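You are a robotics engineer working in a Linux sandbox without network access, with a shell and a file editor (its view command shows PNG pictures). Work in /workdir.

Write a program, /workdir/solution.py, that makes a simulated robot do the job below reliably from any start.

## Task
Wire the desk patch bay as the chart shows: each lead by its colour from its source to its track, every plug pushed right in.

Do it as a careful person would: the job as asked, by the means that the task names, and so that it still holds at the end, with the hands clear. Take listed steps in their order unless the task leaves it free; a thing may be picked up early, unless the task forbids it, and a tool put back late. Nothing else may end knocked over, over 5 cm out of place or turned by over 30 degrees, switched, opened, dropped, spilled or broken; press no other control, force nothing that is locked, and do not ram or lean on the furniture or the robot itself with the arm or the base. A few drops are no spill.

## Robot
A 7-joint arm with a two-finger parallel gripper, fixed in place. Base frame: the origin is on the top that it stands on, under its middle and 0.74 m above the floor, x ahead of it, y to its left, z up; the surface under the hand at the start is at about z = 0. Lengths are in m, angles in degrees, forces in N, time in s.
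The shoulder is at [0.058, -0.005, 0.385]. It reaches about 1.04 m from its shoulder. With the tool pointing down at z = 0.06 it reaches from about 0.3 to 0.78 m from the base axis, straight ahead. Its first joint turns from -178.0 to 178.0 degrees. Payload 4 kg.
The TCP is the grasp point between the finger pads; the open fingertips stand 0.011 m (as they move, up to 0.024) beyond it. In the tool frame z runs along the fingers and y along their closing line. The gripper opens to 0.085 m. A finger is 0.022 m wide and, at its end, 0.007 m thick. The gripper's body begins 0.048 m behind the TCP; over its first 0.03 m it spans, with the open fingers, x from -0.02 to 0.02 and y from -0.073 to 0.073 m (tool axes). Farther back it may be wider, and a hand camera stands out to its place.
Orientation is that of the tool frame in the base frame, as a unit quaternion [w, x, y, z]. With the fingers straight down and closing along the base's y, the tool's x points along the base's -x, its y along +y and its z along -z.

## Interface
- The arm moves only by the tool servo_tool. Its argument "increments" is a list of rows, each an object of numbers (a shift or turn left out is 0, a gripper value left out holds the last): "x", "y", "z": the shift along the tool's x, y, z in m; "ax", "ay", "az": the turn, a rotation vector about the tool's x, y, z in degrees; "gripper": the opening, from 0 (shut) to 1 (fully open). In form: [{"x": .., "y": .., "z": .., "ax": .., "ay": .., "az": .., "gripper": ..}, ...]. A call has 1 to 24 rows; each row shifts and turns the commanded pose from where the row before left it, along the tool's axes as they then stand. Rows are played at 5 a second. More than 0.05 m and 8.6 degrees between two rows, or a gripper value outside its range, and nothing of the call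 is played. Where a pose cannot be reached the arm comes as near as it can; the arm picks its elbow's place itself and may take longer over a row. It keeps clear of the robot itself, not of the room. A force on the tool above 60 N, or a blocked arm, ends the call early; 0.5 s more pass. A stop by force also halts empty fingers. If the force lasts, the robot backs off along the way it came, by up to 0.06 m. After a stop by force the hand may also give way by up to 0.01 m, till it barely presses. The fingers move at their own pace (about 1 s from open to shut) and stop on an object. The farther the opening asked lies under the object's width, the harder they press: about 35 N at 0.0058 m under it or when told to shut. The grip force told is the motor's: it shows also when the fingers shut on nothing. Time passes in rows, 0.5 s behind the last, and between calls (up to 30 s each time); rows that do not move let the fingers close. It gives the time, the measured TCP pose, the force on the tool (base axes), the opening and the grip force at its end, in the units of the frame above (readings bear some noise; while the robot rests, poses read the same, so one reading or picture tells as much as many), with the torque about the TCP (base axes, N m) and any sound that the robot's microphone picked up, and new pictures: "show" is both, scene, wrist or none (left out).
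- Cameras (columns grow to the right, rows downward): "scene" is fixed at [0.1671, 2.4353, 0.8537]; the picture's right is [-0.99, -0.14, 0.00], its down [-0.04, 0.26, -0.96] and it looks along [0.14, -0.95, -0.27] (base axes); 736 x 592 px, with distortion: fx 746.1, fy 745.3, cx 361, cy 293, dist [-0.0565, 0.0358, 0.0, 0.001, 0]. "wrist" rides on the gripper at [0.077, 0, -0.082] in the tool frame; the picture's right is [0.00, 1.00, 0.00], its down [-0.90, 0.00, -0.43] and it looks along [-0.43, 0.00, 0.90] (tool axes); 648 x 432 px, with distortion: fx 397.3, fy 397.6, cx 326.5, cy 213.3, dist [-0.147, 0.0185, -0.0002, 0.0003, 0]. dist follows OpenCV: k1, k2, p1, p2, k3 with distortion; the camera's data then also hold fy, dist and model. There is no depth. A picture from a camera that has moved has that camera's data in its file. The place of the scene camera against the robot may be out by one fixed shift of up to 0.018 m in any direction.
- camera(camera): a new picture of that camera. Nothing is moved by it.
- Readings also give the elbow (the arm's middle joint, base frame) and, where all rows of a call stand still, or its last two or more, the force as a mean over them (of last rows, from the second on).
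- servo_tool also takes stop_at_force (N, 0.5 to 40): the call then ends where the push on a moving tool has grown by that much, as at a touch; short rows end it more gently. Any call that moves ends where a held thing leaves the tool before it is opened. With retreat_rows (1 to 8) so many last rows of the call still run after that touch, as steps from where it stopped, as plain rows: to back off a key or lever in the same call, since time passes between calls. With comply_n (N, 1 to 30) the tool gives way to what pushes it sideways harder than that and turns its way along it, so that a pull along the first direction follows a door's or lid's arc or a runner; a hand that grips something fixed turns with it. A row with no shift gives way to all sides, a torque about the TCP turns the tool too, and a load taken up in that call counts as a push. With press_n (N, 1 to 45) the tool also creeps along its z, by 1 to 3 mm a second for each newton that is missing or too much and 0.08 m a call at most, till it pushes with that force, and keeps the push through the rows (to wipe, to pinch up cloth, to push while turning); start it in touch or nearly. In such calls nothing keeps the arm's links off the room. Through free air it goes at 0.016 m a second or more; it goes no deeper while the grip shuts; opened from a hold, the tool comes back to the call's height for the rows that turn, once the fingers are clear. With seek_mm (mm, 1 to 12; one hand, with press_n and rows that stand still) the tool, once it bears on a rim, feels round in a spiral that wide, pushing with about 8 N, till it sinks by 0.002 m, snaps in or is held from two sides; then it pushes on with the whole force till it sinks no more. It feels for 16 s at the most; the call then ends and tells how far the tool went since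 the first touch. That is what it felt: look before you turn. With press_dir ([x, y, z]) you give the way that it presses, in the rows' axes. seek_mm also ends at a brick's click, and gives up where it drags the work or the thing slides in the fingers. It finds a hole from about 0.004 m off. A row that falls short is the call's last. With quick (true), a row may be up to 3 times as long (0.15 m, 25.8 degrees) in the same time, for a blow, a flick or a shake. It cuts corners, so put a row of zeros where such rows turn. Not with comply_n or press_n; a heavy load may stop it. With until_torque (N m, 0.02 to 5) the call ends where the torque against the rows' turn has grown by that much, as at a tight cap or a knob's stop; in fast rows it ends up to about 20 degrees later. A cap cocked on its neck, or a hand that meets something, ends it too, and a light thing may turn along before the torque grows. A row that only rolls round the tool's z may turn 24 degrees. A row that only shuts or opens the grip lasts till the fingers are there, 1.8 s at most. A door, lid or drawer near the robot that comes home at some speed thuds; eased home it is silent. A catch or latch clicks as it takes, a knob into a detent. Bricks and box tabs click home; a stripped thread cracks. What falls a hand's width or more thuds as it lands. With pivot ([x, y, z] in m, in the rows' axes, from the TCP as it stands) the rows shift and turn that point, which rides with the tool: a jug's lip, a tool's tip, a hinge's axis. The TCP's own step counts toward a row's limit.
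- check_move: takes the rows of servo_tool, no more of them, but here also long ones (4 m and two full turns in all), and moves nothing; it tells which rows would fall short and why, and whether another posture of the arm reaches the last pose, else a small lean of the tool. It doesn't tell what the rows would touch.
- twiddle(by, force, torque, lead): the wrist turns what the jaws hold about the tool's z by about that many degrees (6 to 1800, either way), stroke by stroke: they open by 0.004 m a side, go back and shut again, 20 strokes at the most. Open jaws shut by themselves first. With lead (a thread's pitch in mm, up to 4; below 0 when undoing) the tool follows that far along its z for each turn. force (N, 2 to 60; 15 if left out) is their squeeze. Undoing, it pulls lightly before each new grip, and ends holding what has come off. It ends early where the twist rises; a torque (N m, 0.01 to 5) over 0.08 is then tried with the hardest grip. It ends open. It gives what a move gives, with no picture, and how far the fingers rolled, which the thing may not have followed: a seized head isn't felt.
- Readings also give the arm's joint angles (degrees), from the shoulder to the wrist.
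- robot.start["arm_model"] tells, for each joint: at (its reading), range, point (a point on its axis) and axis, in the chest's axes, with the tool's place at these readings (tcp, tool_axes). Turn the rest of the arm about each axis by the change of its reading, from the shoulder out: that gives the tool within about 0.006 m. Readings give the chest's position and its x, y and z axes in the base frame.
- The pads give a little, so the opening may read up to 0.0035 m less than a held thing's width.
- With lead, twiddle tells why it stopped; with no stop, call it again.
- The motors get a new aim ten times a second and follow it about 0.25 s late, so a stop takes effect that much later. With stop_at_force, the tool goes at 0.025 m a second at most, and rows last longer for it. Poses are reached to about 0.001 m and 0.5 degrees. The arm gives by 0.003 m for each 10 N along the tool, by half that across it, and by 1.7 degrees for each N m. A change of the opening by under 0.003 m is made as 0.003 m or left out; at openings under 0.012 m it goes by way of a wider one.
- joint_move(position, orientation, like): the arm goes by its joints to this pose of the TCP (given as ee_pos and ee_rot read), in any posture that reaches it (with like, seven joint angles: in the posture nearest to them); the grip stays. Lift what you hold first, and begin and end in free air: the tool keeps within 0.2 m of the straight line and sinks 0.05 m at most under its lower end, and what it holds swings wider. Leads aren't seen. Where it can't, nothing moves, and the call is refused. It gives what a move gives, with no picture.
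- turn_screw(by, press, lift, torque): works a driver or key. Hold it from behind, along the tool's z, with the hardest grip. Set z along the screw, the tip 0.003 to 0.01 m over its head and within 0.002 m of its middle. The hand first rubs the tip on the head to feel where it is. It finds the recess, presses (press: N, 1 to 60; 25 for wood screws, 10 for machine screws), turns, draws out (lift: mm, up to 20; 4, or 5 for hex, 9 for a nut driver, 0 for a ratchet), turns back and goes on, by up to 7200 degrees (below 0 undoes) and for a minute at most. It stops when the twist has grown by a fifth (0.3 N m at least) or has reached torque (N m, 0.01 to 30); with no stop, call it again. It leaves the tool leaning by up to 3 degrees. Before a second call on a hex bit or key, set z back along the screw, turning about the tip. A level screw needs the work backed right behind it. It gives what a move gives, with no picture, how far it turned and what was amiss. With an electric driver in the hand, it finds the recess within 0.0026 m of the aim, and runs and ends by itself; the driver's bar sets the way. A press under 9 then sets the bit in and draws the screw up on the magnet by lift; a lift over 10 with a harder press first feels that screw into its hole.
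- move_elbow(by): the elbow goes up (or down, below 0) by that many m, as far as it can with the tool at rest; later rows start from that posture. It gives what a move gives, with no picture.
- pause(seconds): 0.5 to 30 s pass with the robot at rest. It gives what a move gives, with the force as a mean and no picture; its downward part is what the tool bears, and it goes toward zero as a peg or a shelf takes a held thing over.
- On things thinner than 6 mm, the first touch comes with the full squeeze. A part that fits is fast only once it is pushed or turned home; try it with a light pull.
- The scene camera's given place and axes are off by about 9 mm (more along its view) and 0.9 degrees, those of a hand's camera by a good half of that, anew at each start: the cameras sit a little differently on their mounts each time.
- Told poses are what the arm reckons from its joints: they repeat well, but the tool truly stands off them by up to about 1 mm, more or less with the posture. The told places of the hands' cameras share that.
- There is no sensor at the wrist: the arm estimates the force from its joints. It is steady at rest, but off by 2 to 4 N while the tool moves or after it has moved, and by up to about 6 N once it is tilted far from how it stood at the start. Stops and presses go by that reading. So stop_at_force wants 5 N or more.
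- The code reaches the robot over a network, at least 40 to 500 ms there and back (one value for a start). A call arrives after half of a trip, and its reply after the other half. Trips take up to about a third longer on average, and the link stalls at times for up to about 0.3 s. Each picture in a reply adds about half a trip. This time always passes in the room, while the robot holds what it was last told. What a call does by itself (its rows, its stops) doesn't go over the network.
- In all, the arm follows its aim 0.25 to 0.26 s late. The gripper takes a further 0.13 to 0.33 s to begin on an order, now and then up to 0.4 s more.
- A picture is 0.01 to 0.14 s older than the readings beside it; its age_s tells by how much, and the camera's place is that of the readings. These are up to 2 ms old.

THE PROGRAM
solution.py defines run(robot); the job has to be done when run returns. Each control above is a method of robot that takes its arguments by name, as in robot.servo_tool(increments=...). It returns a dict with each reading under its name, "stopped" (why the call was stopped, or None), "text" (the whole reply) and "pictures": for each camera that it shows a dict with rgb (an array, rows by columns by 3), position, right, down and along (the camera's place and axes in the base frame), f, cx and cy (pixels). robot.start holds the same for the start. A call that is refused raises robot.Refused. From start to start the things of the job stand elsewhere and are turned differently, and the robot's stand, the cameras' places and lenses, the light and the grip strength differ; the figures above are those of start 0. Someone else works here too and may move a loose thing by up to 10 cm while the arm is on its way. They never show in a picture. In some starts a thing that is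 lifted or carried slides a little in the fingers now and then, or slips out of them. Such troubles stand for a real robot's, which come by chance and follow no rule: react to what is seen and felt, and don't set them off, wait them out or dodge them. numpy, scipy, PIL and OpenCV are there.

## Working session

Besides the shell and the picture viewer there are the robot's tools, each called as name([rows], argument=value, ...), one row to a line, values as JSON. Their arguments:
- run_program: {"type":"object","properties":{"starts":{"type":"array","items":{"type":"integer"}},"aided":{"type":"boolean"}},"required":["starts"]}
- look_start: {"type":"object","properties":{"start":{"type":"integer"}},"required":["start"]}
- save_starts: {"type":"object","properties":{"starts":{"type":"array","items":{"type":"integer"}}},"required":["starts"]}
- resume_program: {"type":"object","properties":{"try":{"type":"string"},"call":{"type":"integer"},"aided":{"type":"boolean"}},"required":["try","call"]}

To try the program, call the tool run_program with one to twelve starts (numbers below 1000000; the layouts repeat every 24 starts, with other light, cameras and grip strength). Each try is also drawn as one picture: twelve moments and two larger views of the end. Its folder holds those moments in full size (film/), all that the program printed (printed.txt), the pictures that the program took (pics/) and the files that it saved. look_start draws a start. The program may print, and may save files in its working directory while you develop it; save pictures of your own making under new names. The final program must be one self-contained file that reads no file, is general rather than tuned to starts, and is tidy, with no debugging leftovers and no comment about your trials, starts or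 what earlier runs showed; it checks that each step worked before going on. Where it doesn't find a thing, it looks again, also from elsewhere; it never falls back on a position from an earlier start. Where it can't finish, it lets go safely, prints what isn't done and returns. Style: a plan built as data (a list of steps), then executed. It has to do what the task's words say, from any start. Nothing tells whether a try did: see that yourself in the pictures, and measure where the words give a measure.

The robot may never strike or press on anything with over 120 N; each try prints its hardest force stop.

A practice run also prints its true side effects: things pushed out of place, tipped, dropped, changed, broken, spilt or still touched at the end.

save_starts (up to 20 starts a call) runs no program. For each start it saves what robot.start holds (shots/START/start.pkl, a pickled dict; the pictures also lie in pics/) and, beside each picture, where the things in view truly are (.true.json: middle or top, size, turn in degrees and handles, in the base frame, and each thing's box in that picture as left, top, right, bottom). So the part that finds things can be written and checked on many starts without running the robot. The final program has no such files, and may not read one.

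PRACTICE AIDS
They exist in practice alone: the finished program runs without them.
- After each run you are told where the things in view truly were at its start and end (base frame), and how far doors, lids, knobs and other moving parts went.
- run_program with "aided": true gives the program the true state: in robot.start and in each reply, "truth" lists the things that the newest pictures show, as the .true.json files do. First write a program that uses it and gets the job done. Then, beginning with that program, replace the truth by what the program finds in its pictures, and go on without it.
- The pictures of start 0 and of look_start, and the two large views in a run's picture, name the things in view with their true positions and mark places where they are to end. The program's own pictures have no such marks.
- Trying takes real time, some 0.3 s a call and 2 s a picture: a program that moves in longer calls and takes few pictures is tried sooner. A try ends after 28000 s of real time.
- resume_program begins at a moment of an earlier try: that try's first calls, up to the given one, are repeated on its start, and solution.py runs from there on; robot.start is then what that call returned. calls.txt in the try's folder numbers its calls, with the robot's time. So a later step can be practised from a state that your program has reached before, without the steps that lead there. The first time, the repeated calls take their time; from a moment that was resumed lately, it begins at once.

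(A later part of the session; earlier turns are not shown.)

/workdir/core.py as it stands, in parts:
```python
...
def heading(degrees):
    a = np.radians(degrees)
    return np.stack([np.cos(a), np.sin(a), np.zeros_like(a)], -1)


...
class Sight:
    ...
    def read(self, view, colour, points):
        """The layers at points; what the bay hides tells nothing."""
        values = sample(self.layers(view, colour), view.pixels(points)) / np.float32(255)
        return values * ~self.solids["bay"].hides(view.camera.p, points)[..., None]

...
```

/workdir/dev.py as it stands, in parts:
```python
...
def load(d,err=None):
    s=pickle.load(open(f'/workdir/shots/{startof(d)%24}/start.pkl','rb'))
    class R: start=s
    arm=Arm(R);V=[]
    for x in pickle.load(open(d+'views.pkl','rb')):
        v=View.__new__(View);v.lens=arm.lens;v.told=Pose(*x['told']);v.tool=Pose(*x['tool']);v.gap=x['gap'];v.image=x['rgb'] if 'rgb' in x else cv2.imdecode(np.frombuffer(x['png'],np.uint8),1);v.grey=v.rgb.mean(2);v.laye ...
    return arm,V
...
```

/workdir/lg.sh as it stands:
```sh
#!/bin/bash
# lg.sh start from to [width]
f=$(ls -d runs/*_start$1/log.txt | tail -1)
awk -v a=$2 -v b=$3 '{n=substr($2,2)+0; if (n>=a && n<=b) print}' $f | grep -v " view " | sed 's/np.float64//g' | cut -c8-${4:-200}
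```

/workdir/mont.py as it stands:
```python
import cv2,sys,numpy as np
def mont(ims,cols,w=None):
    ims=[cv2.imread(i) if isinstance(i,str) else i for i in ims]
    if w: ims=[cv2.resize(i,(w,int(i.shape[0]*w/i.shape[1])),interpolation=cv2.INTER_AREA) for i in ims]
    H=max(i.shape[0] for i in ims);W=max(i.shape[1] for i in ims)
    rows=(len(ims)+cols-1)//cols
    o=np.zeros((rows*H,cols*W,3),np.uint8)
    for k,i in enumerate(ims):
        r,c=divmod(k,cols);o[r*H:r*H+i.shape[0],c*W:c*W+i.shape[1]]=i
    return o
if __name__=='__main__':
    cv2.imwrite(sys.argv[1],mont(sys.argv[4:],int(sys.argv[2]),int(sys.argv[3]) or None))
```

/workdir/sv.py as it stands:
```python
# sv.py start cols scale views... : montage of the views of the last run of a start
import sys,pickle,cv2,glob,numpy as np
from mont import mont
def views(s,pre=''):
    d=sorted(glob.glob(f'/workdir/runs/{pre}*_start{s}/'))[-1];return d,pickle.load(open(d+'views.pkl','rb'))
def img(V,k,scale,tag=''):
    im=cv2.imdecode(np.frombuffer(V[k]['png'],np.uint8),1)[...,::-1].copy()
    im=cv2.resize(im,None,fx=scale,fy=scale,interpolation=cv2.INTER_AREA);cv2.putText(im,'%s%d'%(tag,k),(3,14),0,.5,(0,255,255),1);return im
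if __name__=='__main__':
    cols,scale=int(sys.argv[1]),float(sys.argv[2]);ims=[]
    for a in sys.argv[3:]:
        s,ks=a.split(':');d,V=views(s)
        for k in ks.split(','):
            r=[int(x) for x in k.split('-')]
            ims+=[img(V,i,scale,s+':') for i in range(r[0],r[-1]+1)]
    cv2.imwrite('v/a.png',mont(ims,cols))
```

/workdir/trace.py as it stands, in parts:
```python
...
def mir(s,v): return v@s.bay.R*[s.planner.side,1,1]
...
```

```bash
cd /workdir && grep -h -B7 "came down" runs/037_start{6,12,15}/log.txt | grep -v "check:\|plugs\|traced\|joint_move" | cut -c8-190
```

```text
#1175 > take white Grip( a45 c1.4 Plug([ 0.2272 -0.0906  0.0073] [-0.02  1.   -0.04] 1.00)) [V216, V217] [Pose([ 0.228 -0.105  0.087] z[-0.02  0.68 -0.74]), Pose([ 0.389 -0.205  0.37 
#1183 view 218 [ 0.23 -0.12  0.2 ]
#1183 checked Plug([ 0.2281 -0.0909  0.0086] [-0.01  0.99 -0.11] 0.87) err [1.  0.1 0.3] tilt 83/90
#1185 view 219 [ 0.23 -0.1   0.16]
#1185 checked Plug([ 0.2279 -0.0911  0.0066] [ 0.05  1.   -0.  ] 0.71) err [ 1.5 -0.1 -0.5] tilt 89/90
#1187 ! take the fingers came down on something

#1201 > take white Grip( a45 c4.5 Plug([ 0.2276 -0.0928  0.0069] [-0.    1.   -0.02] 1.00)) [V220, V221, V222] [Pose([ 0.228 -0.107  0.086] z[-0.    0.69 -0.72]), Pose([ 0.387 -0.209 
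#1209 view 223 [ 0.23 -0.13  0.2 ]
#1209 checked Plug([ 0.2282 -0.0929  0.0078] [-0.01  1.   -0.07] 0.88) err [ 1.1  0.1 -0. ] tilt 85/90
#1211 view 224 [ 0.23 -0.1   0.16]
#1211 checked Plug([ 0.2278 -0.0925  0.0054] [ 0.05  1.   -0.05] 0.72) err [ 1.4  0.4 -2.2] tilt 87/90
#1213 ! take the fingers came down on something

#1227 view 227 [ 0.28 -0.3   0.37]
#1227 > take white Grip( a30 c4.6 Plug([ 0.2277 -0.1043  0.0076] [-0.05  1.   -0.06] 1.00)) [V225, V226, V227] [Pose([ 0.229 -0.124  0.084] z[-0.04  0.83 -0.55]), Pose([ 0.459 -0.295 
#1231 view 228 [ 0.24 -0.17  0.19]
#1231 checked Plug([ 0.2274 -0.1035  0.0071] [-0.02  1.   -0.03] 0.85) err [ 1.2  0.5 -0.3] tilt 88/90
#1233 view 229 [ 0.23 -0.16  0.15]
#1233 checked Plug([ 0.2284 -0.103   0.0068] [-0.05  1.   -0.01] 0.89) err [ 1.9  1.  -0.4] tilt 89/90
#1235 ! take the fingers came down on something

#1249 view 232 [ 0.28 -0.32  0.36]
#1249 > take white Grip( a50 c4.4 Plug([ 0.2305 -0.1192  0.0096] [-0.07  1.   -0.02] 1.00)) [V230, V231, V232] [Pose([ 0.231 -0.132  0.087] z[-0.05  0.63 -0.78]), Pose([ 0.454 -0.302 
#1253 view 233 [ 0.24 -0.14  0.21]
#1253 checked Plug([ 0.2297 -0.1185  0.0083] [-0.13  0.99 -0.1 ] 0.87) err [-0.9  0.3  0.1] tilt 84/90
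#1255 view 234 [ 0.23 -0.11  0.16]
#1255 checked Plug([ 0.2299 -0.1188  0.007 ] [ 0.    0.99 -0.13] 0.72) err [ 1.   0.1 -1.6] tilt 82/90
#1257 ! take the fingers came down on something

#414 found red (-0.136 -0.234 0.011 h217) r231 D241 (-0.136 -0.234 0.011 h217) r231 D241
#414 to second [(6.0, 40, 270, 0.25), (6.2, 40, 260, 0.25), (6.8, 35, 270, 0.25), (7.7, 45, 265, 0.22), (8.5, 50, 260, 0.25)] 3.8s
#414 > take red Grip( a40 c1.0 Plug([0.0746 0.5143 0.0105] [-0.6   0.78 -0.16] 1.00)) [V62, V63] [Pose([0.092 0.498 0.068] z[-0.4   0.52 -0.76]), Pose([0.165 0.461 0.21 ] z[-0.4   0.5
#418 view 64 [0.09 0.49 0.21]
#418 checked Plug([0.0747 0.5145 0.011 ] [-0.61  0.78 -0.17] 0.89) err [ 0.4 -1.1  2. ] tilt 80/83
#420 view 65 [0.08 0.51 0.16]
#420 checked Plug([0.0749 0.5146 0.0073] [-0.61  0.79 -0.04] 0.88) err [ 0.5 -0.9 -0.2] tilt 87/83
#422 ! take the fingers came down on something

#1391 travel failed Pose([0.153 0.479 0.093] z[-0.53  0.16 -0.83])
#1391 > take orange Grip( a55 c2.8 Plug([0.1287 0.4862 0.0069] [-0.96  0.29 -0.02] 1.00)) [V176, V177, V178] [Pose([0.138 0.483 0.088] z[-0.53  0.16 -0.83])] 
#1398 view 179 [0.14 0.48 0.21]
#1398 checked Plug([0.1279 0.4863 0.0066] [-0.95  0.3  -0.  ] 0.62) 
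#1400 view 180 [0.12 0.48 0.16]
#1400 checked Plug([0.1278 0.4865 0.0056] [-0.95  0.29  0.11] 0.83) 
#1402 ! take the fingers came down on something

#1471 any grips 2 [Grip( a75 c0.2 Plug([0.1309 0.5728 0.0076] [ 0.53  0.85 -0.06] 1.00)), Grip( a90 c0.2 Plug([0.1309 0.5728 0.0076] [ 0.53  0.85 -0.06] 1.00)), Grip( a60 c0.2 Plug([0
#1471 lanes 116 [[Pose([-0.137  0.652  0.383] z[-0.2   0.05 -0.98]), Pose([-0.137  0.652  0.333] z[-0.2   0.05 -0.98]), Pose([-0.011  0.619  0.033] z[-0.2   0.05 -0.98])]] 1.9s
#1471 > take orange Grip( a75 c0.2 Plug([0.1309 0.5728 0.0076] [ 0.53  0.85 -0.06] 1.00)) [V196, V197] [Pose([0.131 0.573 0.088] z[ 0.11  0.17 -0.98]), Pose([0.131 0.573 0.37 ] z[ 0. 
#1474 view 198 [0.16 0.62 0.2 ]
#1474 checked Plug([0.1303 0.5721 0.0066] [ 0.55  0.83 -0.01] 0.91) 
#1476 view 199 [0.16 0.62 0.15]
#1476 checked Plug([0.1299 0.5716 0.0066] [ 0.57  0.82 -0.  ] 0.95) 
#1478 ! take the fingers came down on something

#2196 travel failed Pose([0.184 0.392 0.096] z[-0.36 -0.11 -0.93])
#2196 > take blue Grip( a55 c6.4 Plug([0.1745 0.3889 0.0133] [-0.93 -0.29 -0.22] 1.00)) [V302, V303] [Pose([0.191 0.389 0.069] z[-0.36 -0.11 -0.93]), Pose([0.181 0.391 0.105] z[ 0.  0
#2205 view 304 [0.15 0.38 0.2 ]
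#2205 checked Plug([0.1748 0.3888 0.0128] [-0.94 -0.28 -0.21] 0.93) err [-0.4  0.4  0.3] tilt 77/79
#2207 view 305 [0.14 0.38 0.15]
#2207 checked Plug([0.1767 0.3893 0.0068] [-0.94 -0.33 -0.02] 0.95) err [ 1.4  0.4 -3.4] tilt 88/79
#2209 ! take the fingers came down on something

#170 found yellow (-0.170 -0.150 0.012 h285) r206 D241
#170 to second [(3.3, 55, 90, 0.15), (3.6, 55, 80, 0.15), (3.7, 55, 105, 0.15), (3.7, 50, 90, 0.15), (4.0, 50, 80, 0.15)] 1.0s
#170 > take yellow Grip( a55 c2.5 Plug([0.161  0.5999 0.0124] [-0.94 -0.26 -0.2 ] 1.00)) [V27, V28] [Pose([0.177 0.597 0.069] z[-0.38 -0.11 -0.92]), Pose([0.172 0.599 0.105] z[ 0.  0.
#175 view 29 [0.13 0.59 0.2 ]
#175 checked Plug([0.1617 0.6001 0.0125] [-0.94 -0.27 -0.2 ] 0.86) err [ 1.5 -0.2  3.1] tilt 78/83
#177 view 30 [0.13 0.59 0.15]
#177 checked Plug([0.1641 0.6006 0.0068] [-0.97 -0.25 -0.01] 0.94) err [ 3.5  0.6 -0.4] tilt 89/83
#179 ! take the fingers came down on something
```

```bash
cd /workdir && python3 sv.py 4 0.7 6:219,224,229,234 12:65,180,199,305 15:30 && ./lg.sh 15 1215 1370 | grep -v "plugs\|check:" | cut -c1-170; ./lg.sh 15 1625 1690 | cut -c1-150
```

```text
#1232 found green (-0.070 -0.309 0.007 h243) (-0.048 -0.279 0.008 h42)
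#1238 traced [('44444444444444433332110', -164), ('44300000012100000000000', -13)]
#1238 > take green Grip( a40 c0.8 Plug([0.0023 0.5005 0.0073] [-0.89  0.45 -0.05] 1.00)) [V160, V161, V162 ..4] [Pose([0.017 0.493 0.086] z[-0.66  0.33 -0.68]), Pose([0.0
#1242 checked Plug([0.0007 0.5013 0.0086] [-0.89  0.43 -0.11] 0.82) err [ 1.9 -0.5  0.3] tilt 83/90
#1244 checked Plug([0.0012 0.5027 0.0068] [-0.9   0.45 -0.02] 0.88) err [ 2.4  1.1 -0.4] tilt 89/90
#1247 ! take the fingers shut to 23.2 mm
#1247 > put_down 
#1251 > first_end green 
#1257 found green (-0.077 -0.305 0.007 h241) (-0.076 -0.303 0.015 h241)
#1260 traced [('33333333222222222332222', -169), ('33333333222222222233222', -167)]
#1260 > take green Grip( a40 c3.8 Plug([0.0061 0.508  0.007 ] [-0.88  0.48 -0.03] 1.00)) [V166, V167, V168] [Pose([0.021 0.5   0.086] z[-0.65  0.36 -0.66]), Pose([0.021 0
#1263 checked Plug([0.0064 0.5076 0.0083] [-0.87  0.48 -0.1 ] 0.83) err [ 1.9 -0.6  0.1] tilt 84/90
#1265 checked Plug([0.0057 0.5097 0.0071] [-0.87  0.49 -0.03] 0.85) err [ 1.2  1.5 -0.3] tilt 88/90
#1268 ! take the fingers shut to 20.0 mm
#1268 > put_down 
#1272 > first_end green 
#1278 found green (-0.081 -0.302 0.007 h239) (-0.059 -0.271 0.007 h54)
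#1284 traced [('44444444433333222442211', -161), ('44300000000000020014444', 11)]
#1284 > fetch green 
#1299 found green (-0.080 -0.301 0.007 h238) (-0.057 -0.270 0.007 h55)
#1305 traced [('44444444444433322222233', -143), ('44422000000000000000011', 64)]
#1305 any grips 2 [Grip( a90 c0.0 Plug([0.0102 0.5107 0.0069] [-0.85  0.53 -0.02] 1.00)), Grip( a120 c0.0 Plug([0.0102 0.5107 0.0069] [-0.85  0.53 -0.02] 1.00)), Grip( a7
#1305 lanes 148 [[Pose([-0.045  0.607  0.379] z[ 0.01 -0.01 -1.  ]), Pose([-0.045  0.607  0.329] z[ 0.01 -0.01 -1.  ]), Pose([0.047 0.515 0.029] z[ 0.01 -0.01 -1.  ])]] 1
#1305 > take green Grip( a90 c0.0 Plug([0.0102 0.5107 0.0069] [-0.85  0.53 -0.02] 1.00)) [V178, V179, V180 ..4] [Pose([0.005 0.514 0.085] z[ 0.02 -0.01 -1.  ]), Pose([0.0
#1308 checked Plug([0.01   0.5108 0.0074] [-0.84  0.54 -0.05] 0.83) err [ 2.9 -1.8 -0.2] tilt 87/90
#1310 checked Plug([0.0123 0.5097 0.0065] [-0.83  0.56 -0.  ] 0.79) err [ 5.4 -2.5 -0.5] tilt 89/90
#1313 ! take the fingers shut to 19.5 mm
#1313 > put_down 
#1317 > first_end green 
#1323 found green (-0.082 -0.300 0.007 h236) (-0.055 -0.274 0.007 h31)
#1329 traced [('44444444443422222111112', -143), ('44410000000000000000000', 29)]
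#1329 > fetch green 
#1345 found green (-0.082 -0.300 0.008 h237) (-0.059 -0.270 0.007 h52)
#1354 traced [('44444444444444443444444', -163), ('44200000000000000011111', 3)]
#1354 any grips 2 [Grip( a120 c0.0 Plug([0.0109 0.5132 0.0078] [-0.84  0.54 -0.07] 1.00)), Grip( a60f c0.3 Plug([0.0408 0.4896 0.0071] [ 0.79 -0.61 -0.03] 1.00)), Grip( a
#1354 lanes 96 [[Pose([-0.118  0.511  0.383] z[ 0.56 -0.   -0.83]), Pose([-0.118  0.511  0.333] z[ 0.56 -0.   -0.83]), Pose([0.012 0.511 0.033] z[ 0.56 -0.   -0.83])]] 1.
#1354 > take green Grip( a120 c0.0 Plug([0.0109 0.5132 0.0078] [-0.84  0.54 -0.07] 1.00)) [V191, V192, V193 ..4] [Pose([0.003 0.518 0.087] z[ 0.47 -0.3  -0.83]), Pose([0.
#1359 checked Plug([0.0112 0.5137 0.0103] [-0.82  0.57 -0.04] 0.70) err [ 2.3 -0.5  2.8] tilt 87/90
#1361 checked Plug([0.0132 0.5095 0.0088] [-0.69  0.71 -0.12] 0.46) err [ 5.9 -2.9  0.3] tilt 83/90
#1364 ! take the fingers shut to 19.2 mm
#1364 > put_down 
#1368 > make_room orange 
#1625 STOP stopped in row 10: it sank and bears again, or is held from two sides; [0.2982, 0.3107, 0.0912] [-1.9, -0.1, -0.2]
#1625 pressed (10,) [0.2982 0.3107 0.0912] [-1.9 -0.1 -0.2] 0.0127
#1627 pressed ((15.3),) [0.2987 0.3105 0.0849] [-1.2 -0.7 13.3] 0.0127
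#1629 pressed ((24.3),) [0.2986 0.3106 0.0788] [-3.7 -2.1 24.8] 0.0127
#1632 proud 26.2 [0.052]
#1637 pressed ((18.4),) [0.2871 0.3101 0.1169] [-3.2 -1.  16.8] 0.0
#1639 pressed ((30.0),) [0.2864 0.31   0.1126] [-3.9  0.9 29.2] 0.0
#1644 proud 28.4 [0.052]
#1649 pressed ((18.8),) [0.2883 0.3102 0.1148] [-2.  -2.9 18.3] 0.0
#1651 pressed ((32.0),) [0.2883 0.3097 0.1126] [-1.3 -2.7 32. ] 0.0
#1656 proud 28.4 [0.052]
#1661 pressed ((24.7),) [0.2888 0.3101 0.1129] [-1.8 -3.9 24.4] 0.0
#1663 pressed ((41.5),) [0.2889 0.3098 0.1125] [-0.8 -3.3 42. ] 0.0
#1668 proud 28.2 [0.052]
#1673 pressed ((25.0),) [0.2899 0.3099 0.1127] [-1.2 -3.2 26.1] 0.0
#1675 pressed ((42.6),) [0.2902 0.3097 0.1124] [-1.5 -2.9 41.5] 0.0
#1680 proud 1.0 [0.052]
#1680 ! insert the plug did not go home
#1680 > put_down 
#1684 > mend white 
#1690 proud 26.6 [0.052]
```

View /workdir/v/a.png

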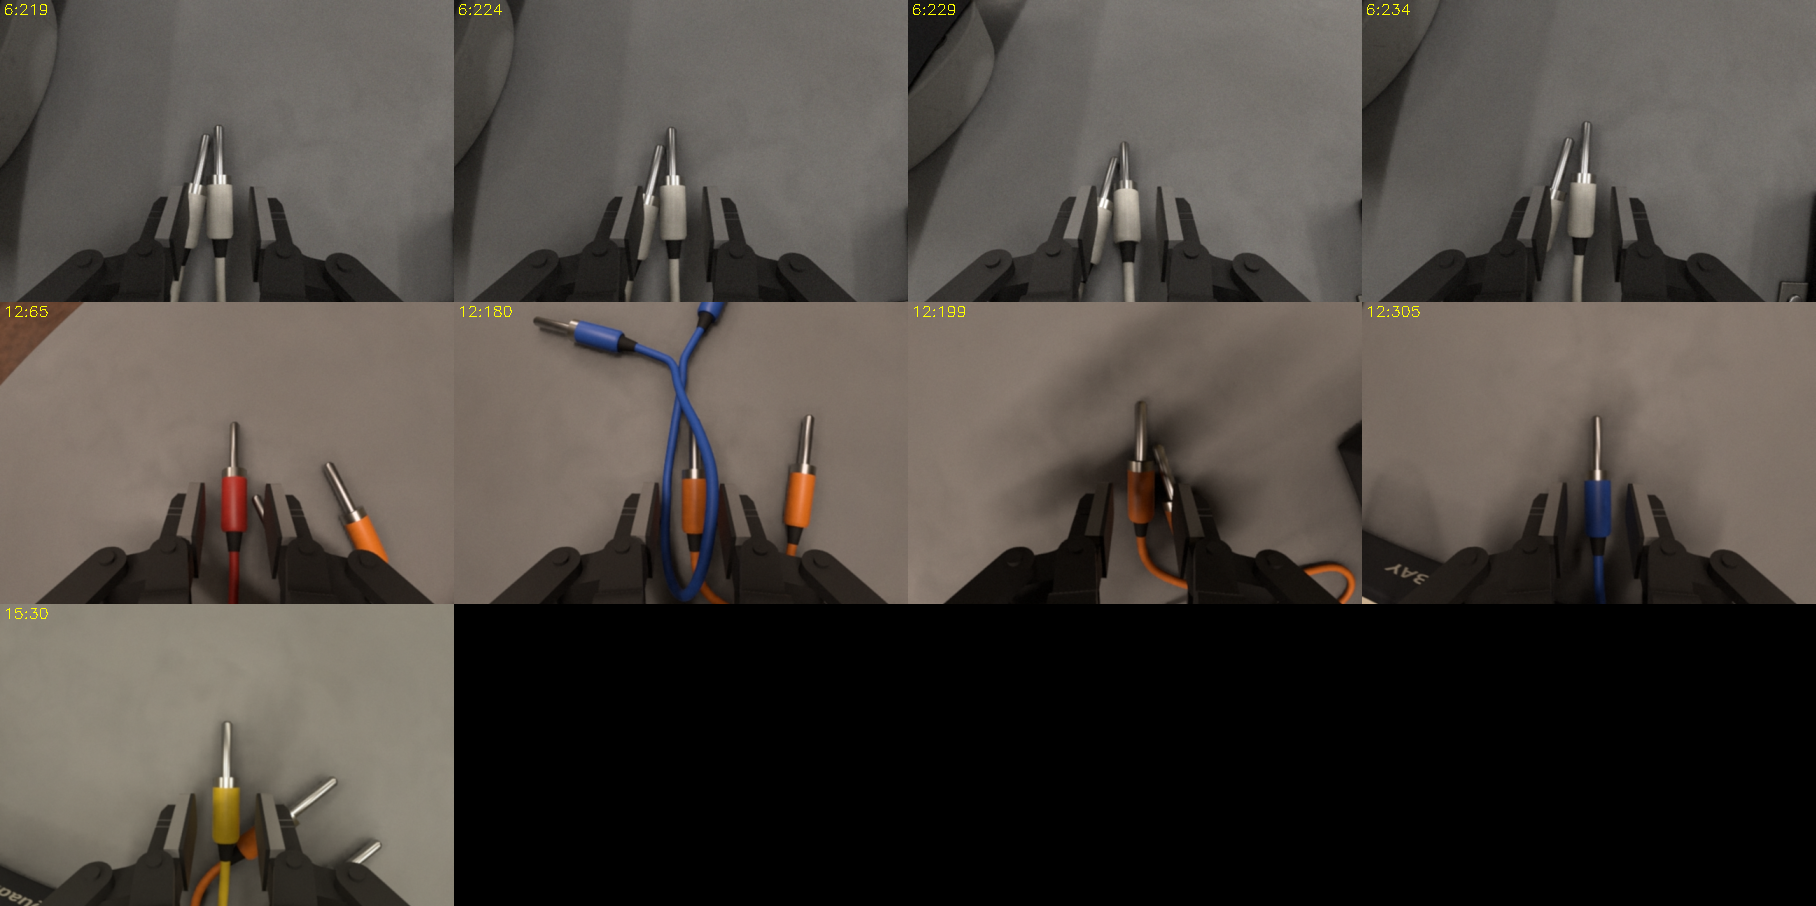

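```bash
cd /workdir && python3 - <<'E'
import pickle
V=pickle.load(open('runs/037_start6/views.pkl','rb'))
for t in V[-1]['truth']: print(t)
for t in V[12]['truth'][:4]: print(t)
E
python3 sv.py 4 0.7 6:$(grep -o "view [0-9]*" runs/037_start6/log.txt | tail -4 | cut -d' ' -f2 | paste -sd,) 12:$(grep -o "view [0-9]*" runs/037_start12/log.txt | tail -4 | cut -d' ' -f2 | paste -sd,) 13:$(grep -o "view [0-9]*" runs/037_start13/log.txt | tail -4 | cut -d' ' -f2 | paste -sd,)
```

```text
{'name': 'red patch lead', 'centre': [0.623, -0.122, 0.147], 'corners': [[0.669, -0.099, 0.184], [0.625, -0.076, 0.183], [0.554, -0.128, 0.086], [0.65, -0.193, 0.086]], 'top_z': 0.191}
{'name': 'red plug', 'centre': [0.554, -0.128, 0.052], 'size': [0.013, 0.013, 0.073], 'yaw': -34.0, 'tilt': 0, 'foot_top_z': [0.015, 0.088]}
{'name': 'red plug', 'centre': [0.65, -0.192, 0.052], 'size': [0.013, 0.013, 0.073], 'yaw': 38.0, 'tilt': 0, 'foot_top_z': [0.015, 0.088]}
{'name': 'yellow patch lead', 'centre': [0.667, -0.174, 0.119], 'corners': [[0.723, -0.193, 0.128], [0.65, -0.127, 0.086], [0.602, -0.192, 0.086], [0.711, -0.208, 0.104]], 'top_z': 0.147}
{'name': 'yellow plug', 'centre': [0.65, -0.128, 0.052], 'size': [0.013, 0.013, 0.073], 'yaw': 144.0, 'tilt': 0, 'foot_top_z': [0.015, 0.088]}
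{'name': 'yellow plug', 'centre': [0.602, -0.192, 0.052], 'size': [0.013, 0.013, 0.073], 'yaw': -15.0, 'tilt': 0, 'foot_top_z': [0.015, 0.088]}
{'name': 'green patch lead', 'centre': [0.491, -0.136, 0.155], 'corners': [[0.554, -0.192, 0.086], [0.46, -0.097, 0.197], [0.451, -0.103, 0.163], [0.554, -0.192, 0.086]], 'top_z': 0.216}
{'name': 'green plug', 'centre': [0.458, -0.128, 0.052], 'size': [0.013, 0.013, 0.073], 'yaw': -30.0, 'tilt': 1, 'foot_top_z': [0.015, 0.088]}
{'name': 'green plug', 'centre': [0.554, -0.192, 0.052], 'size': [0.013, 0.013, 0.073], 'yaw': 44.0, 'tilt': 0, 'foot_top_z': [0.015, 0.088]}
{'name': 'blue patch lead', 'centre': [0.561, -0.142, 0.086], 'corners': [[0.602, -0.128, 0.086], [0.564, -0.096, 0.052], [0.506, -0.192, 0.086], [0.506, -0.192, 0.086]], 'top_z': 0.122}
{'name': 'blue plug', 'centre': [0.602, -0.128, 0.052], 'size': [0.013, 0.013, 0.073], 'yaw': 135.0, 'tilt': 0, 'foot_top_z': [0.015, 0.088]}
{'name': 'blue plug', 'centre': [0.506, -0.192, 0.052], 'size': [0.013, 0.013, 0.073], 'yaw': -5.0, 'tilt': 0, 'foot_top_z': [0.015, 0.088]}
{'name': 'white patch lead', 'centre': [0.428, -0.159, 0.159], 'corners': [[0.458, -0.192, 0.086], [0.402, -0.116, 0.122], [0.391, -0.126, 0.139], [0.447, -0.193, 0.176]], 'top_z': 0.225}
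{'name': 'white plug', 'centre': [0.41, -0.128, 0.052], 'size': [0.013, 0.013, 0.073], 'yaw': 2.0, 'tilt': 0, 'foot_top_z': [0.015, 0.088]}
{'name': 'white plug', 'centre': [0.458, -0.192, 0.052], 'size': [0.013, 0.013, 0.073], 'yaw': 44.0, 'tilt': 0, 'foot_top_z': [0.015, 0.088]}
{'name': 'orange patch lead', 'centre': [0.475, -0.152, 0.087], 'corners': [[0.519, -0.173, 0.092], [0.506, -0.128, 0.086], [0.447, -0.128, 0.086], [0.411, -0.192, 0.086]], 'top_z': 0.125}
{'name': 'red patch lead', 'centre': [0.884, -0.317, 0.003], 'corners': [[0.91, -0.378, 0.003], [0.895, -0.233, 0.006], [0.85, -0.239, 0.006], [0.869, -0.383, 0.003]], 'top_z': 0.006}
{'name': 'red plug', 'centre': [0.889, -0.199, 0.007], 'size': [0.013, 0.013, 0.073], 'yaw': -171.0, 'tilt': 90, 'foot_top_z': [0.0, 0.013]}
{'name': 'red plug', 'centre': [0.845, -0.205, 0.006], 'size': [0.013, 0.013, 0.073], 'yaw': -172.0, 'tilt': 90, 'foot_top_z': [0.0, 0.013]}
{'name': 'yellow patch lead', 'centre': [0.329, -0.101, 0.003], 'corners': [[0.342, -0.012, 0.006], [0.302, -0.034, 0.006], [0.306, -0.165, 0.003], [0.346, -0.159, 0.003]], 'top_z': 0.006}
```

View /workdir/v/a.png

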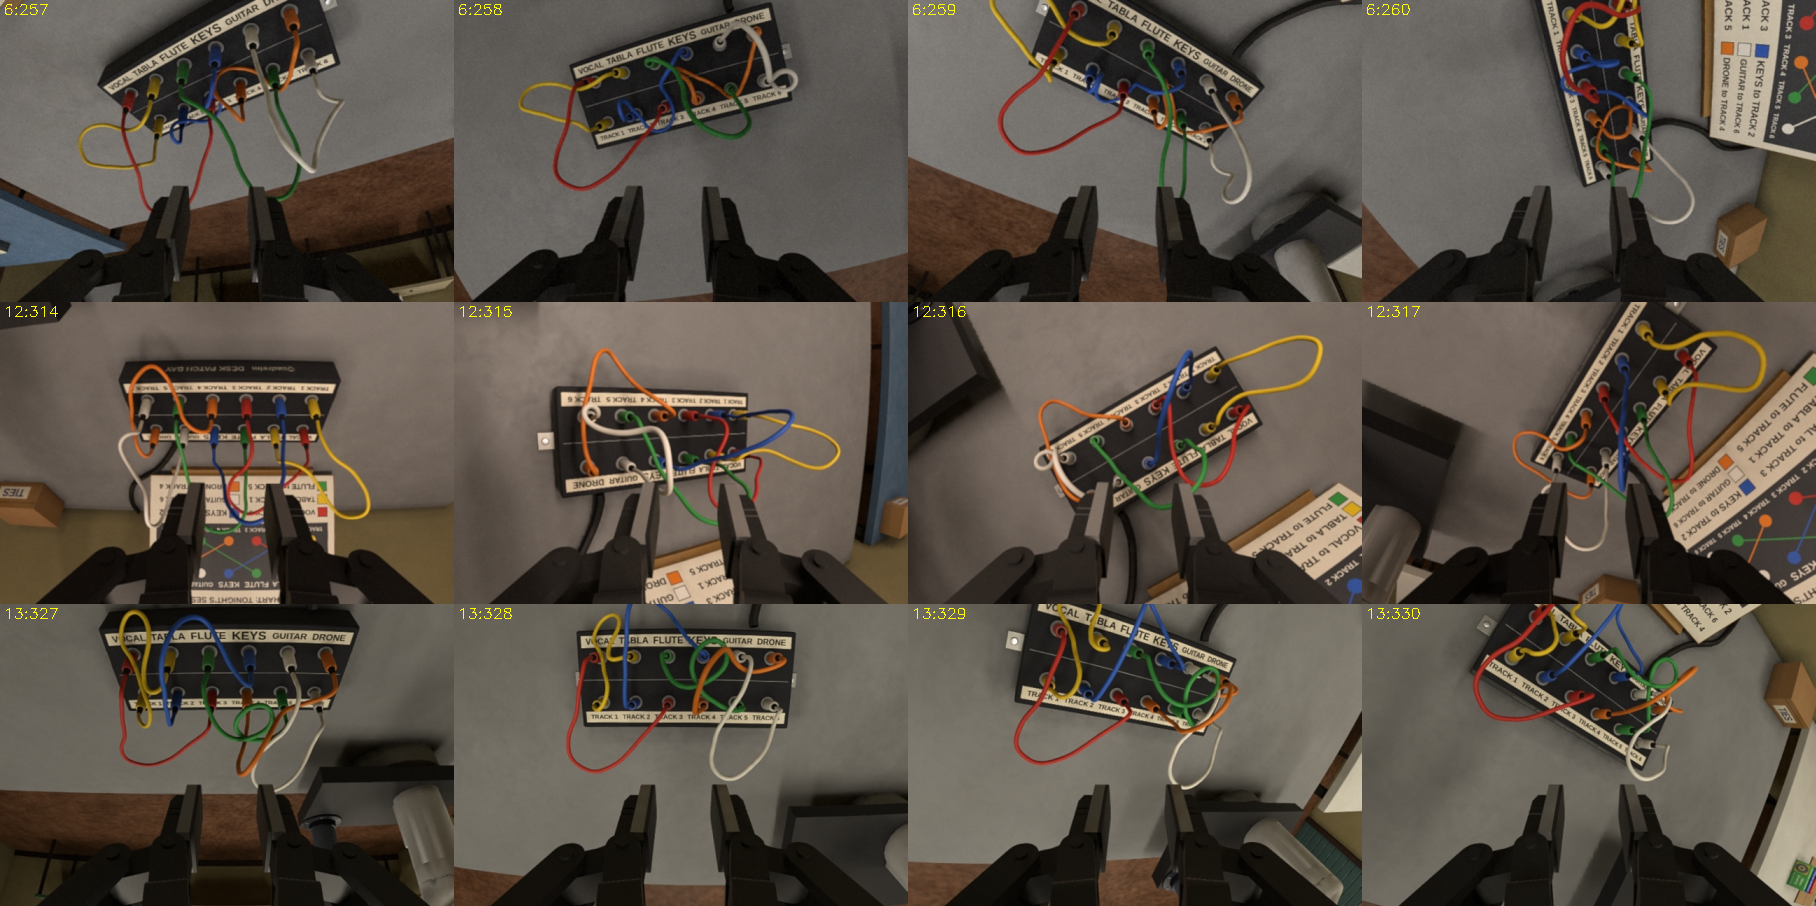

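```bash
cd /workdir && cat > tw.py <<'E'
# twist statistics: per finished lead
import glob,re,pickle,sys,numpy as np
from core import wrap,bearing,heading
rows=[]
for d in sorted(sum([glob.glob(f'runs/{r}_start*/') for r in sys.argv[1:]],[])):
    try: V=pickle.load(open(d+'views.pkl','rb'))
    except: continue
    L=open(d+'log.txt').read().split('\n');bay=None;cur={};pend=None
    for l in L:
        m=re.search(r'bay \[\s*(\S+)\s+(\S+)\s+\S+\s*\] (\S+)',l)
        if m and bay is None: bp=np.array([float(m[1]),float(m[2]),0]);by=float(m[3]);side=np.sign((np.array([.06,0,0])-bp)@heading(np.float64(by)));bay=1;mir=lambda a:int(round((a-by) if side>0 else 180-(a-by))%360)
        m=re.search(r'> (first_end|second_end) (\w+)',l)
        if m: c=m[2];kind=m[1];cur.setdefault(c,{'f':[],'s':[],'st':0})
        if '> straighten' in l: cur[c]['st']+=1
        m=re.search(r'found .* h(\d+)\) r(\d+) D(\d+)',l)
        if m: cur[c]['rest']=m[2],m[3],m[1]
        m=re.search(r'> insert \[(\d), (\d)\] \[\s*(\S+)\s+(\S+)',l)
        if m:
            cur[c]['f'].append(mir(np.degrees(np.arctan2(float(m[4]),float(m[3])))));cur[c]['s'].append(('T','S')[int(m[1])]+str(int(m[2]) if side>0 else 5-int(m[2])))
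            if kind=='second_end': pend=c;seen=[]
        m=re.search(r'view (\d+) \[.* (\S+)\s*\]',l)
        if m and pend and float(m[2])>.27:
            seen+=V[int(m[1])]['truth'];n=cur[pend].get('n',0)+1;cur[pend]['n']=n
            if n==4:
                lead=[t for t in seen if t['name']==pend+' patch lead'];P={tuple(np.round(t['centre'][:2],2)):t for t in seen if t['name']==pend+' plug' and t['tilt']<5}
                P=sorted(P.values(),key=lambda t:-side*((np.array(t['centre'])-bp)@heading(np.float64(by))))
                x=cur[pend];rows.append((x['s'][0],'%s %-6s %s f%s st%d rest%s yaw%s top %s mid %s'%(d[5:-1].ljust(12),pend,x['s'],x['f'],x['st'],x.get('rest'),[mir(t['yaw']) for t in P],lead and lead[0]['top_z'],lead and lead[0]['centre'][2])));pend=None
for k,r in sorted(rows): print(r.replace("'",""))
E
python3 tw.py 035 037
```

```text
035_start0   yellow [S1, T0] f[260, 90] st0 rest(208, 249, 295) yaw[170, 315] top 0.193 mid 0.146
035_start1   white  [S1, T0] f[245, 75] st7 rest(225, 255, 271) yaw[333, 106] top 0.117 mid 0.091
035_start10  white  [S1, T0] f[250, 90] st0 rest(183, 279, 317) yaw[339, 134] top 0.231 mid 0.163
035_start2   white  [S1, T0] f[260, 90] st0 rest(219, 273, 302) yaw[350, 138] top 0.23 mid 0.162
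035_start7   yellow [S1, T0] f[260, 90] st0 rest(192, 281, 318) yaw[168, 316] top 0.229 mid 0.163
035_start8   yellow [S1, T0] f[255, 90] st1 rest(220, 274, 302) yaw[163, 316] top 0.226 mid 0.162
037_start12  yellow [S1, T0] f[265, 90] st0 rest(200, 284, 336) yaw[174, 316] top 0.213 mid 0.155
037_start13  yellow [S1, T0] f[245, 90] st1 rest(195, 265, 317) yaw[155, 316] top 0.202 mid 0.15
037_start15  yellow [S1, T0] f[235, 90] st0 rest(203, 242, 290) yaw[145, 89] top 0.199 mid 0.147
037_start18  white  [S1, T0] f[260, 90] st1 rest(222, 285, 312) yaw[347, 144] top 0.233 mid 0.164
037_start6   yellow [S1, T0] f[255, 90] st1 rest(192, 274, 328) yaw[165, 322] top 0.207 mid 0.153
037_start9   white  [S1, T0] f[245, 90] st0 rest(194, 269, 306) yaw[335, 135] top 0.232 mid 0.163
035_start0   blue   [S3, T1] f[270, 95] st0 rest(206, 299, 271) yaw[302, 50] top 0.14 mid 0.116
035_start1   green  [S3, T1] f[265, 75] st1 rest(225, 284, 309) yaw[353, 121] top 0.116 mid 0.097
035_start10  green  [S3, T1] f[260, 90] st0 rest(200, 278, 310) yaw[349, 155] top 0.212 mid 0.156
035_start7   blue   [S3, T1] f[270, 80] st7 rest(233, 276, 290) yaw[179, 307] top 0.116 mid 0.084
035_start8   blue   [S3, T1] f[270, 80] st3 rest(223, 286, 305) yaw[177, 306] top 0.117 mid 0.101
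037_start12  blue   [S3, T1] f[245, 80] st0 rest(168, 237, 279) yaw[64, 14] top 0.229 mid 0.163
037_start13  blue   [S3, T1] f[255, 80] st0 rest(101, 271, 132) yaw[74, 52] top 0.146 mid 0.113
037_start15  blue   [S3, T1] f[265, 90] st0 rest(221, 290, 314) yaw[174, 316] top 0.114 mid 0.078
037_start18  green  [S3, T1] f[255, 100] st0 rest(212, 270, 297) yaw[344, 173] top 0.226 mid 0.161
037_start6   blue   [S3, T1] f[265, 90] st0 rest(235, 276, 302) yaw[175, 315] top 0.121 mid 0.085
037_start9   green  [S3, T1] f[255, 90] st1 rest(209, 267, 297) yaw[344, 147] top 0.227 mid 0.161
035_start0   orange [S5, T3] f[260, 100] st17 rest(224, 275, 241) yaw[] top 0.12 mid 0.085
035_start1   red    [S5, T3] f[260, 110] st0 rest(218, 282, 305) yaw[349, 165] top 0.126 mid 0.092
035_start10  red    [S5, T3] f[270, 90] st0 rest(212, 285, 313) yaw[358, 135] top 0.115 mid 0.093
035_start2   red    [S5, T3] f[270, 80] st5 rest(157, 262, 234) yaw[181, 306] top 0.114 mid 0.102
035_start7   orange [S5, T3] f[260, 85] st0 rest(163, 317, 345) yaw[169, 337] top 0.217 mid 0.156
035_start8   orange [S5, T3] f[280, 100] st0 rest(120, 276, 326) yaw[186] top 0.191 mid 0.145
037_start12  orange [S5, T3] f[235, 100] st1 rest(160, 271, 262) yaw[] top 0.141 mid 0.117
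037_start13  orange [S5, T3] f[235, 95] st0 rest(211, 259, 268) yaw[] top 0.221 mid 0.158
037_start15  orange [S5, T3] f[245, 100] st0 rest(182, 262, 254) yaw[] top 0.152 mid 0.122
037_start18  red    [S5, T3] f[265, 85] st0 rest(250, 273, 295) yaw[355, 129] top 0.117 mid 0.091
037_start6   orange [S5, T3] f[265, 90] st0 rest(230, 279, 301) yaw[] top 0.124 mid 0.09
037_start9   red    [S5, T3] f[265, 80] st0 rest(224, 281, 306) yaw[355, 125] top 0.115 mid 0.093
035_start0   red    [T2, S0] f[230, 265] st0 rest(225, 228, 197) yaw[141, 220] top 0.195 mid 0.149
035_start1   orange [T2, S0] f[245, 250] st0 rest(222, 254, 229) yaw[] top 0.19 mid 0.148
035_start10  orange [T2, S0] f[230, 255] st0 rest(65, 252, 311) yaw[120] top 0.209 mid 0.152
035_start2   orange [T2, S0] f[230, 260] st0 rest(204, 223, 174) yaw[] top 0.174 mid 0.139
035_start7   red    [T2, S0] f[230, 270] st0 rest(212, 216, 184) yaw[141, 224] top 0.197 mid 0.149
035_start8   red    [T2, S0] f[230, 265] st0 rest(213, 222, 194) yaw[141, 214] top 0.193 mid 0.148
037_start12  red    [T2, S0] f[230, 270] st0 rest(234, 241, 214) yaw[140, 225] top 0.211 mid 0.155
037_start13  red    [T2, S0] f[225, 270] st0 rest(157, 169, 113) yaw[139, 184] top 0.187 mid 0.145
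037_start15  red    [T2, S0] f[230, 260] st0 rest(91, 151, 68) yaw[139, 213] top 0.192 mid 0.148
037_start18  orange [T2, T2, S0] f[250, 245, 260] st5 rest(73, 265, 40) yaw[] top 0.113 mid 0.08
037_start6   red    [T2, S0] f[235, 265] st0 rest(202, 227, 193) yaw[146, 218] top 0.202 mid 0.152
037_start9   orange [T2, S0] f[250, 255] st0 rest(103, 253, 284) yaw[] top 0.118 mid 0.089
035_start0   green  [T4, S2] f[210, 270] st2 rest(241, 254, 242) yaw[120, 242] top 0.138 mid 0.123
035_start1   blue   [T4, S2] f[240, 270] st0 rest(227, 267, 244) yaw[331, 88] top 0.151 mid 0.126
035_start10  blue   [T4, S2] f[225, 275] st0 rest(236, 242, 214) yaw[315, 42] top 0.177 mid 0.143
035_start7   green  [T4, S2] f[230, 270] st0 rest(92, 264, 324) yaw[139, 182] top 0.162 mid 0.136
037_start12  green  [T4, S2] f[255, 235] st0 rest(209, 243, 211) yaw[165, 190] top 0.2 mid 0.151
037_start13  green  [T4, S2] f[235, 265] st0 rest(75, 295, 358) yaw[324, 44] top 0.178 mid 0.144
037_start15  green  [T4, S2] f[240, 270] st0 rest(122, 283, 322) yaw[307, 2] top 0.158 mid 0.137
037_start18  blue   [T4, S2] f[235, 275] st1 rest(263, 266, 258) yaw[324, 102] top 0.123 mid 0.106
037_start6   green  [T4, S2] f[240, 270] st1 rest(120, 217, 131) yaw[151, 225] top 0.213 mid 0.153
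037_start9   blue   [T4, S2] f[235, 265] st0 rest(245, 275, 262) yaw[322, 33] top 0.186 mid 0.147
035_start0   white  [T5, S4] f[240, 260] st11 rest(250, 222, 228) yaw[151, 351] top 0.184 mid 0.136
035_start1   yellow [T5, S4] f[250, 260] st0 rest(114, 267, 243) yaw[339, 204] top 0.184 mid 0.138
035_start10  yellow [T5, S4] f[200, 270] st1 rest(243, 254, 245) yaw[291, 45] top 0.142 mid 0.124
035_start2   yellow [T5, S4] f[205, 270] st2 rest(234, 226, 203) yaw[298] top 0.113 mid 0.05
035_start7   white  [T5, S4] f[205, 260] st5 rest(132, 303, 347) yaw[295, 259] top 0.179 mid 0.14
037_start12  white  [T5, S4] f[255, 255] st4 rest(228, 234, 211) yaw[169, 209] top 0.222 mid 0.158
037_start13  white  [T5, S4] f[200, 265] st19 rest(233, 231, 228) yaw[113, 265] top 0.166 mid 0.135
037_start15  white  [T5, S4] f[270, 270] st1 rest(236, 255, 233) yaw[182, 225] top 0.137 mid 0.12
037_start18  yellow [T5, S4] f[205, 270] st3 rest(239, 273, 256) yaw[295, 46] top 0.128 mid 0.116
037_start6   white  [T5, S4] f[270, 270] st0 rest(232, 269, 250) yaw[182, 224] top 0.225 mid 0.159
037_start9   yellow [T5, S4] f[200, 265] st0 rest(240, 265, 229) yaw[290, 40] top 0.136 mid 0.118
```

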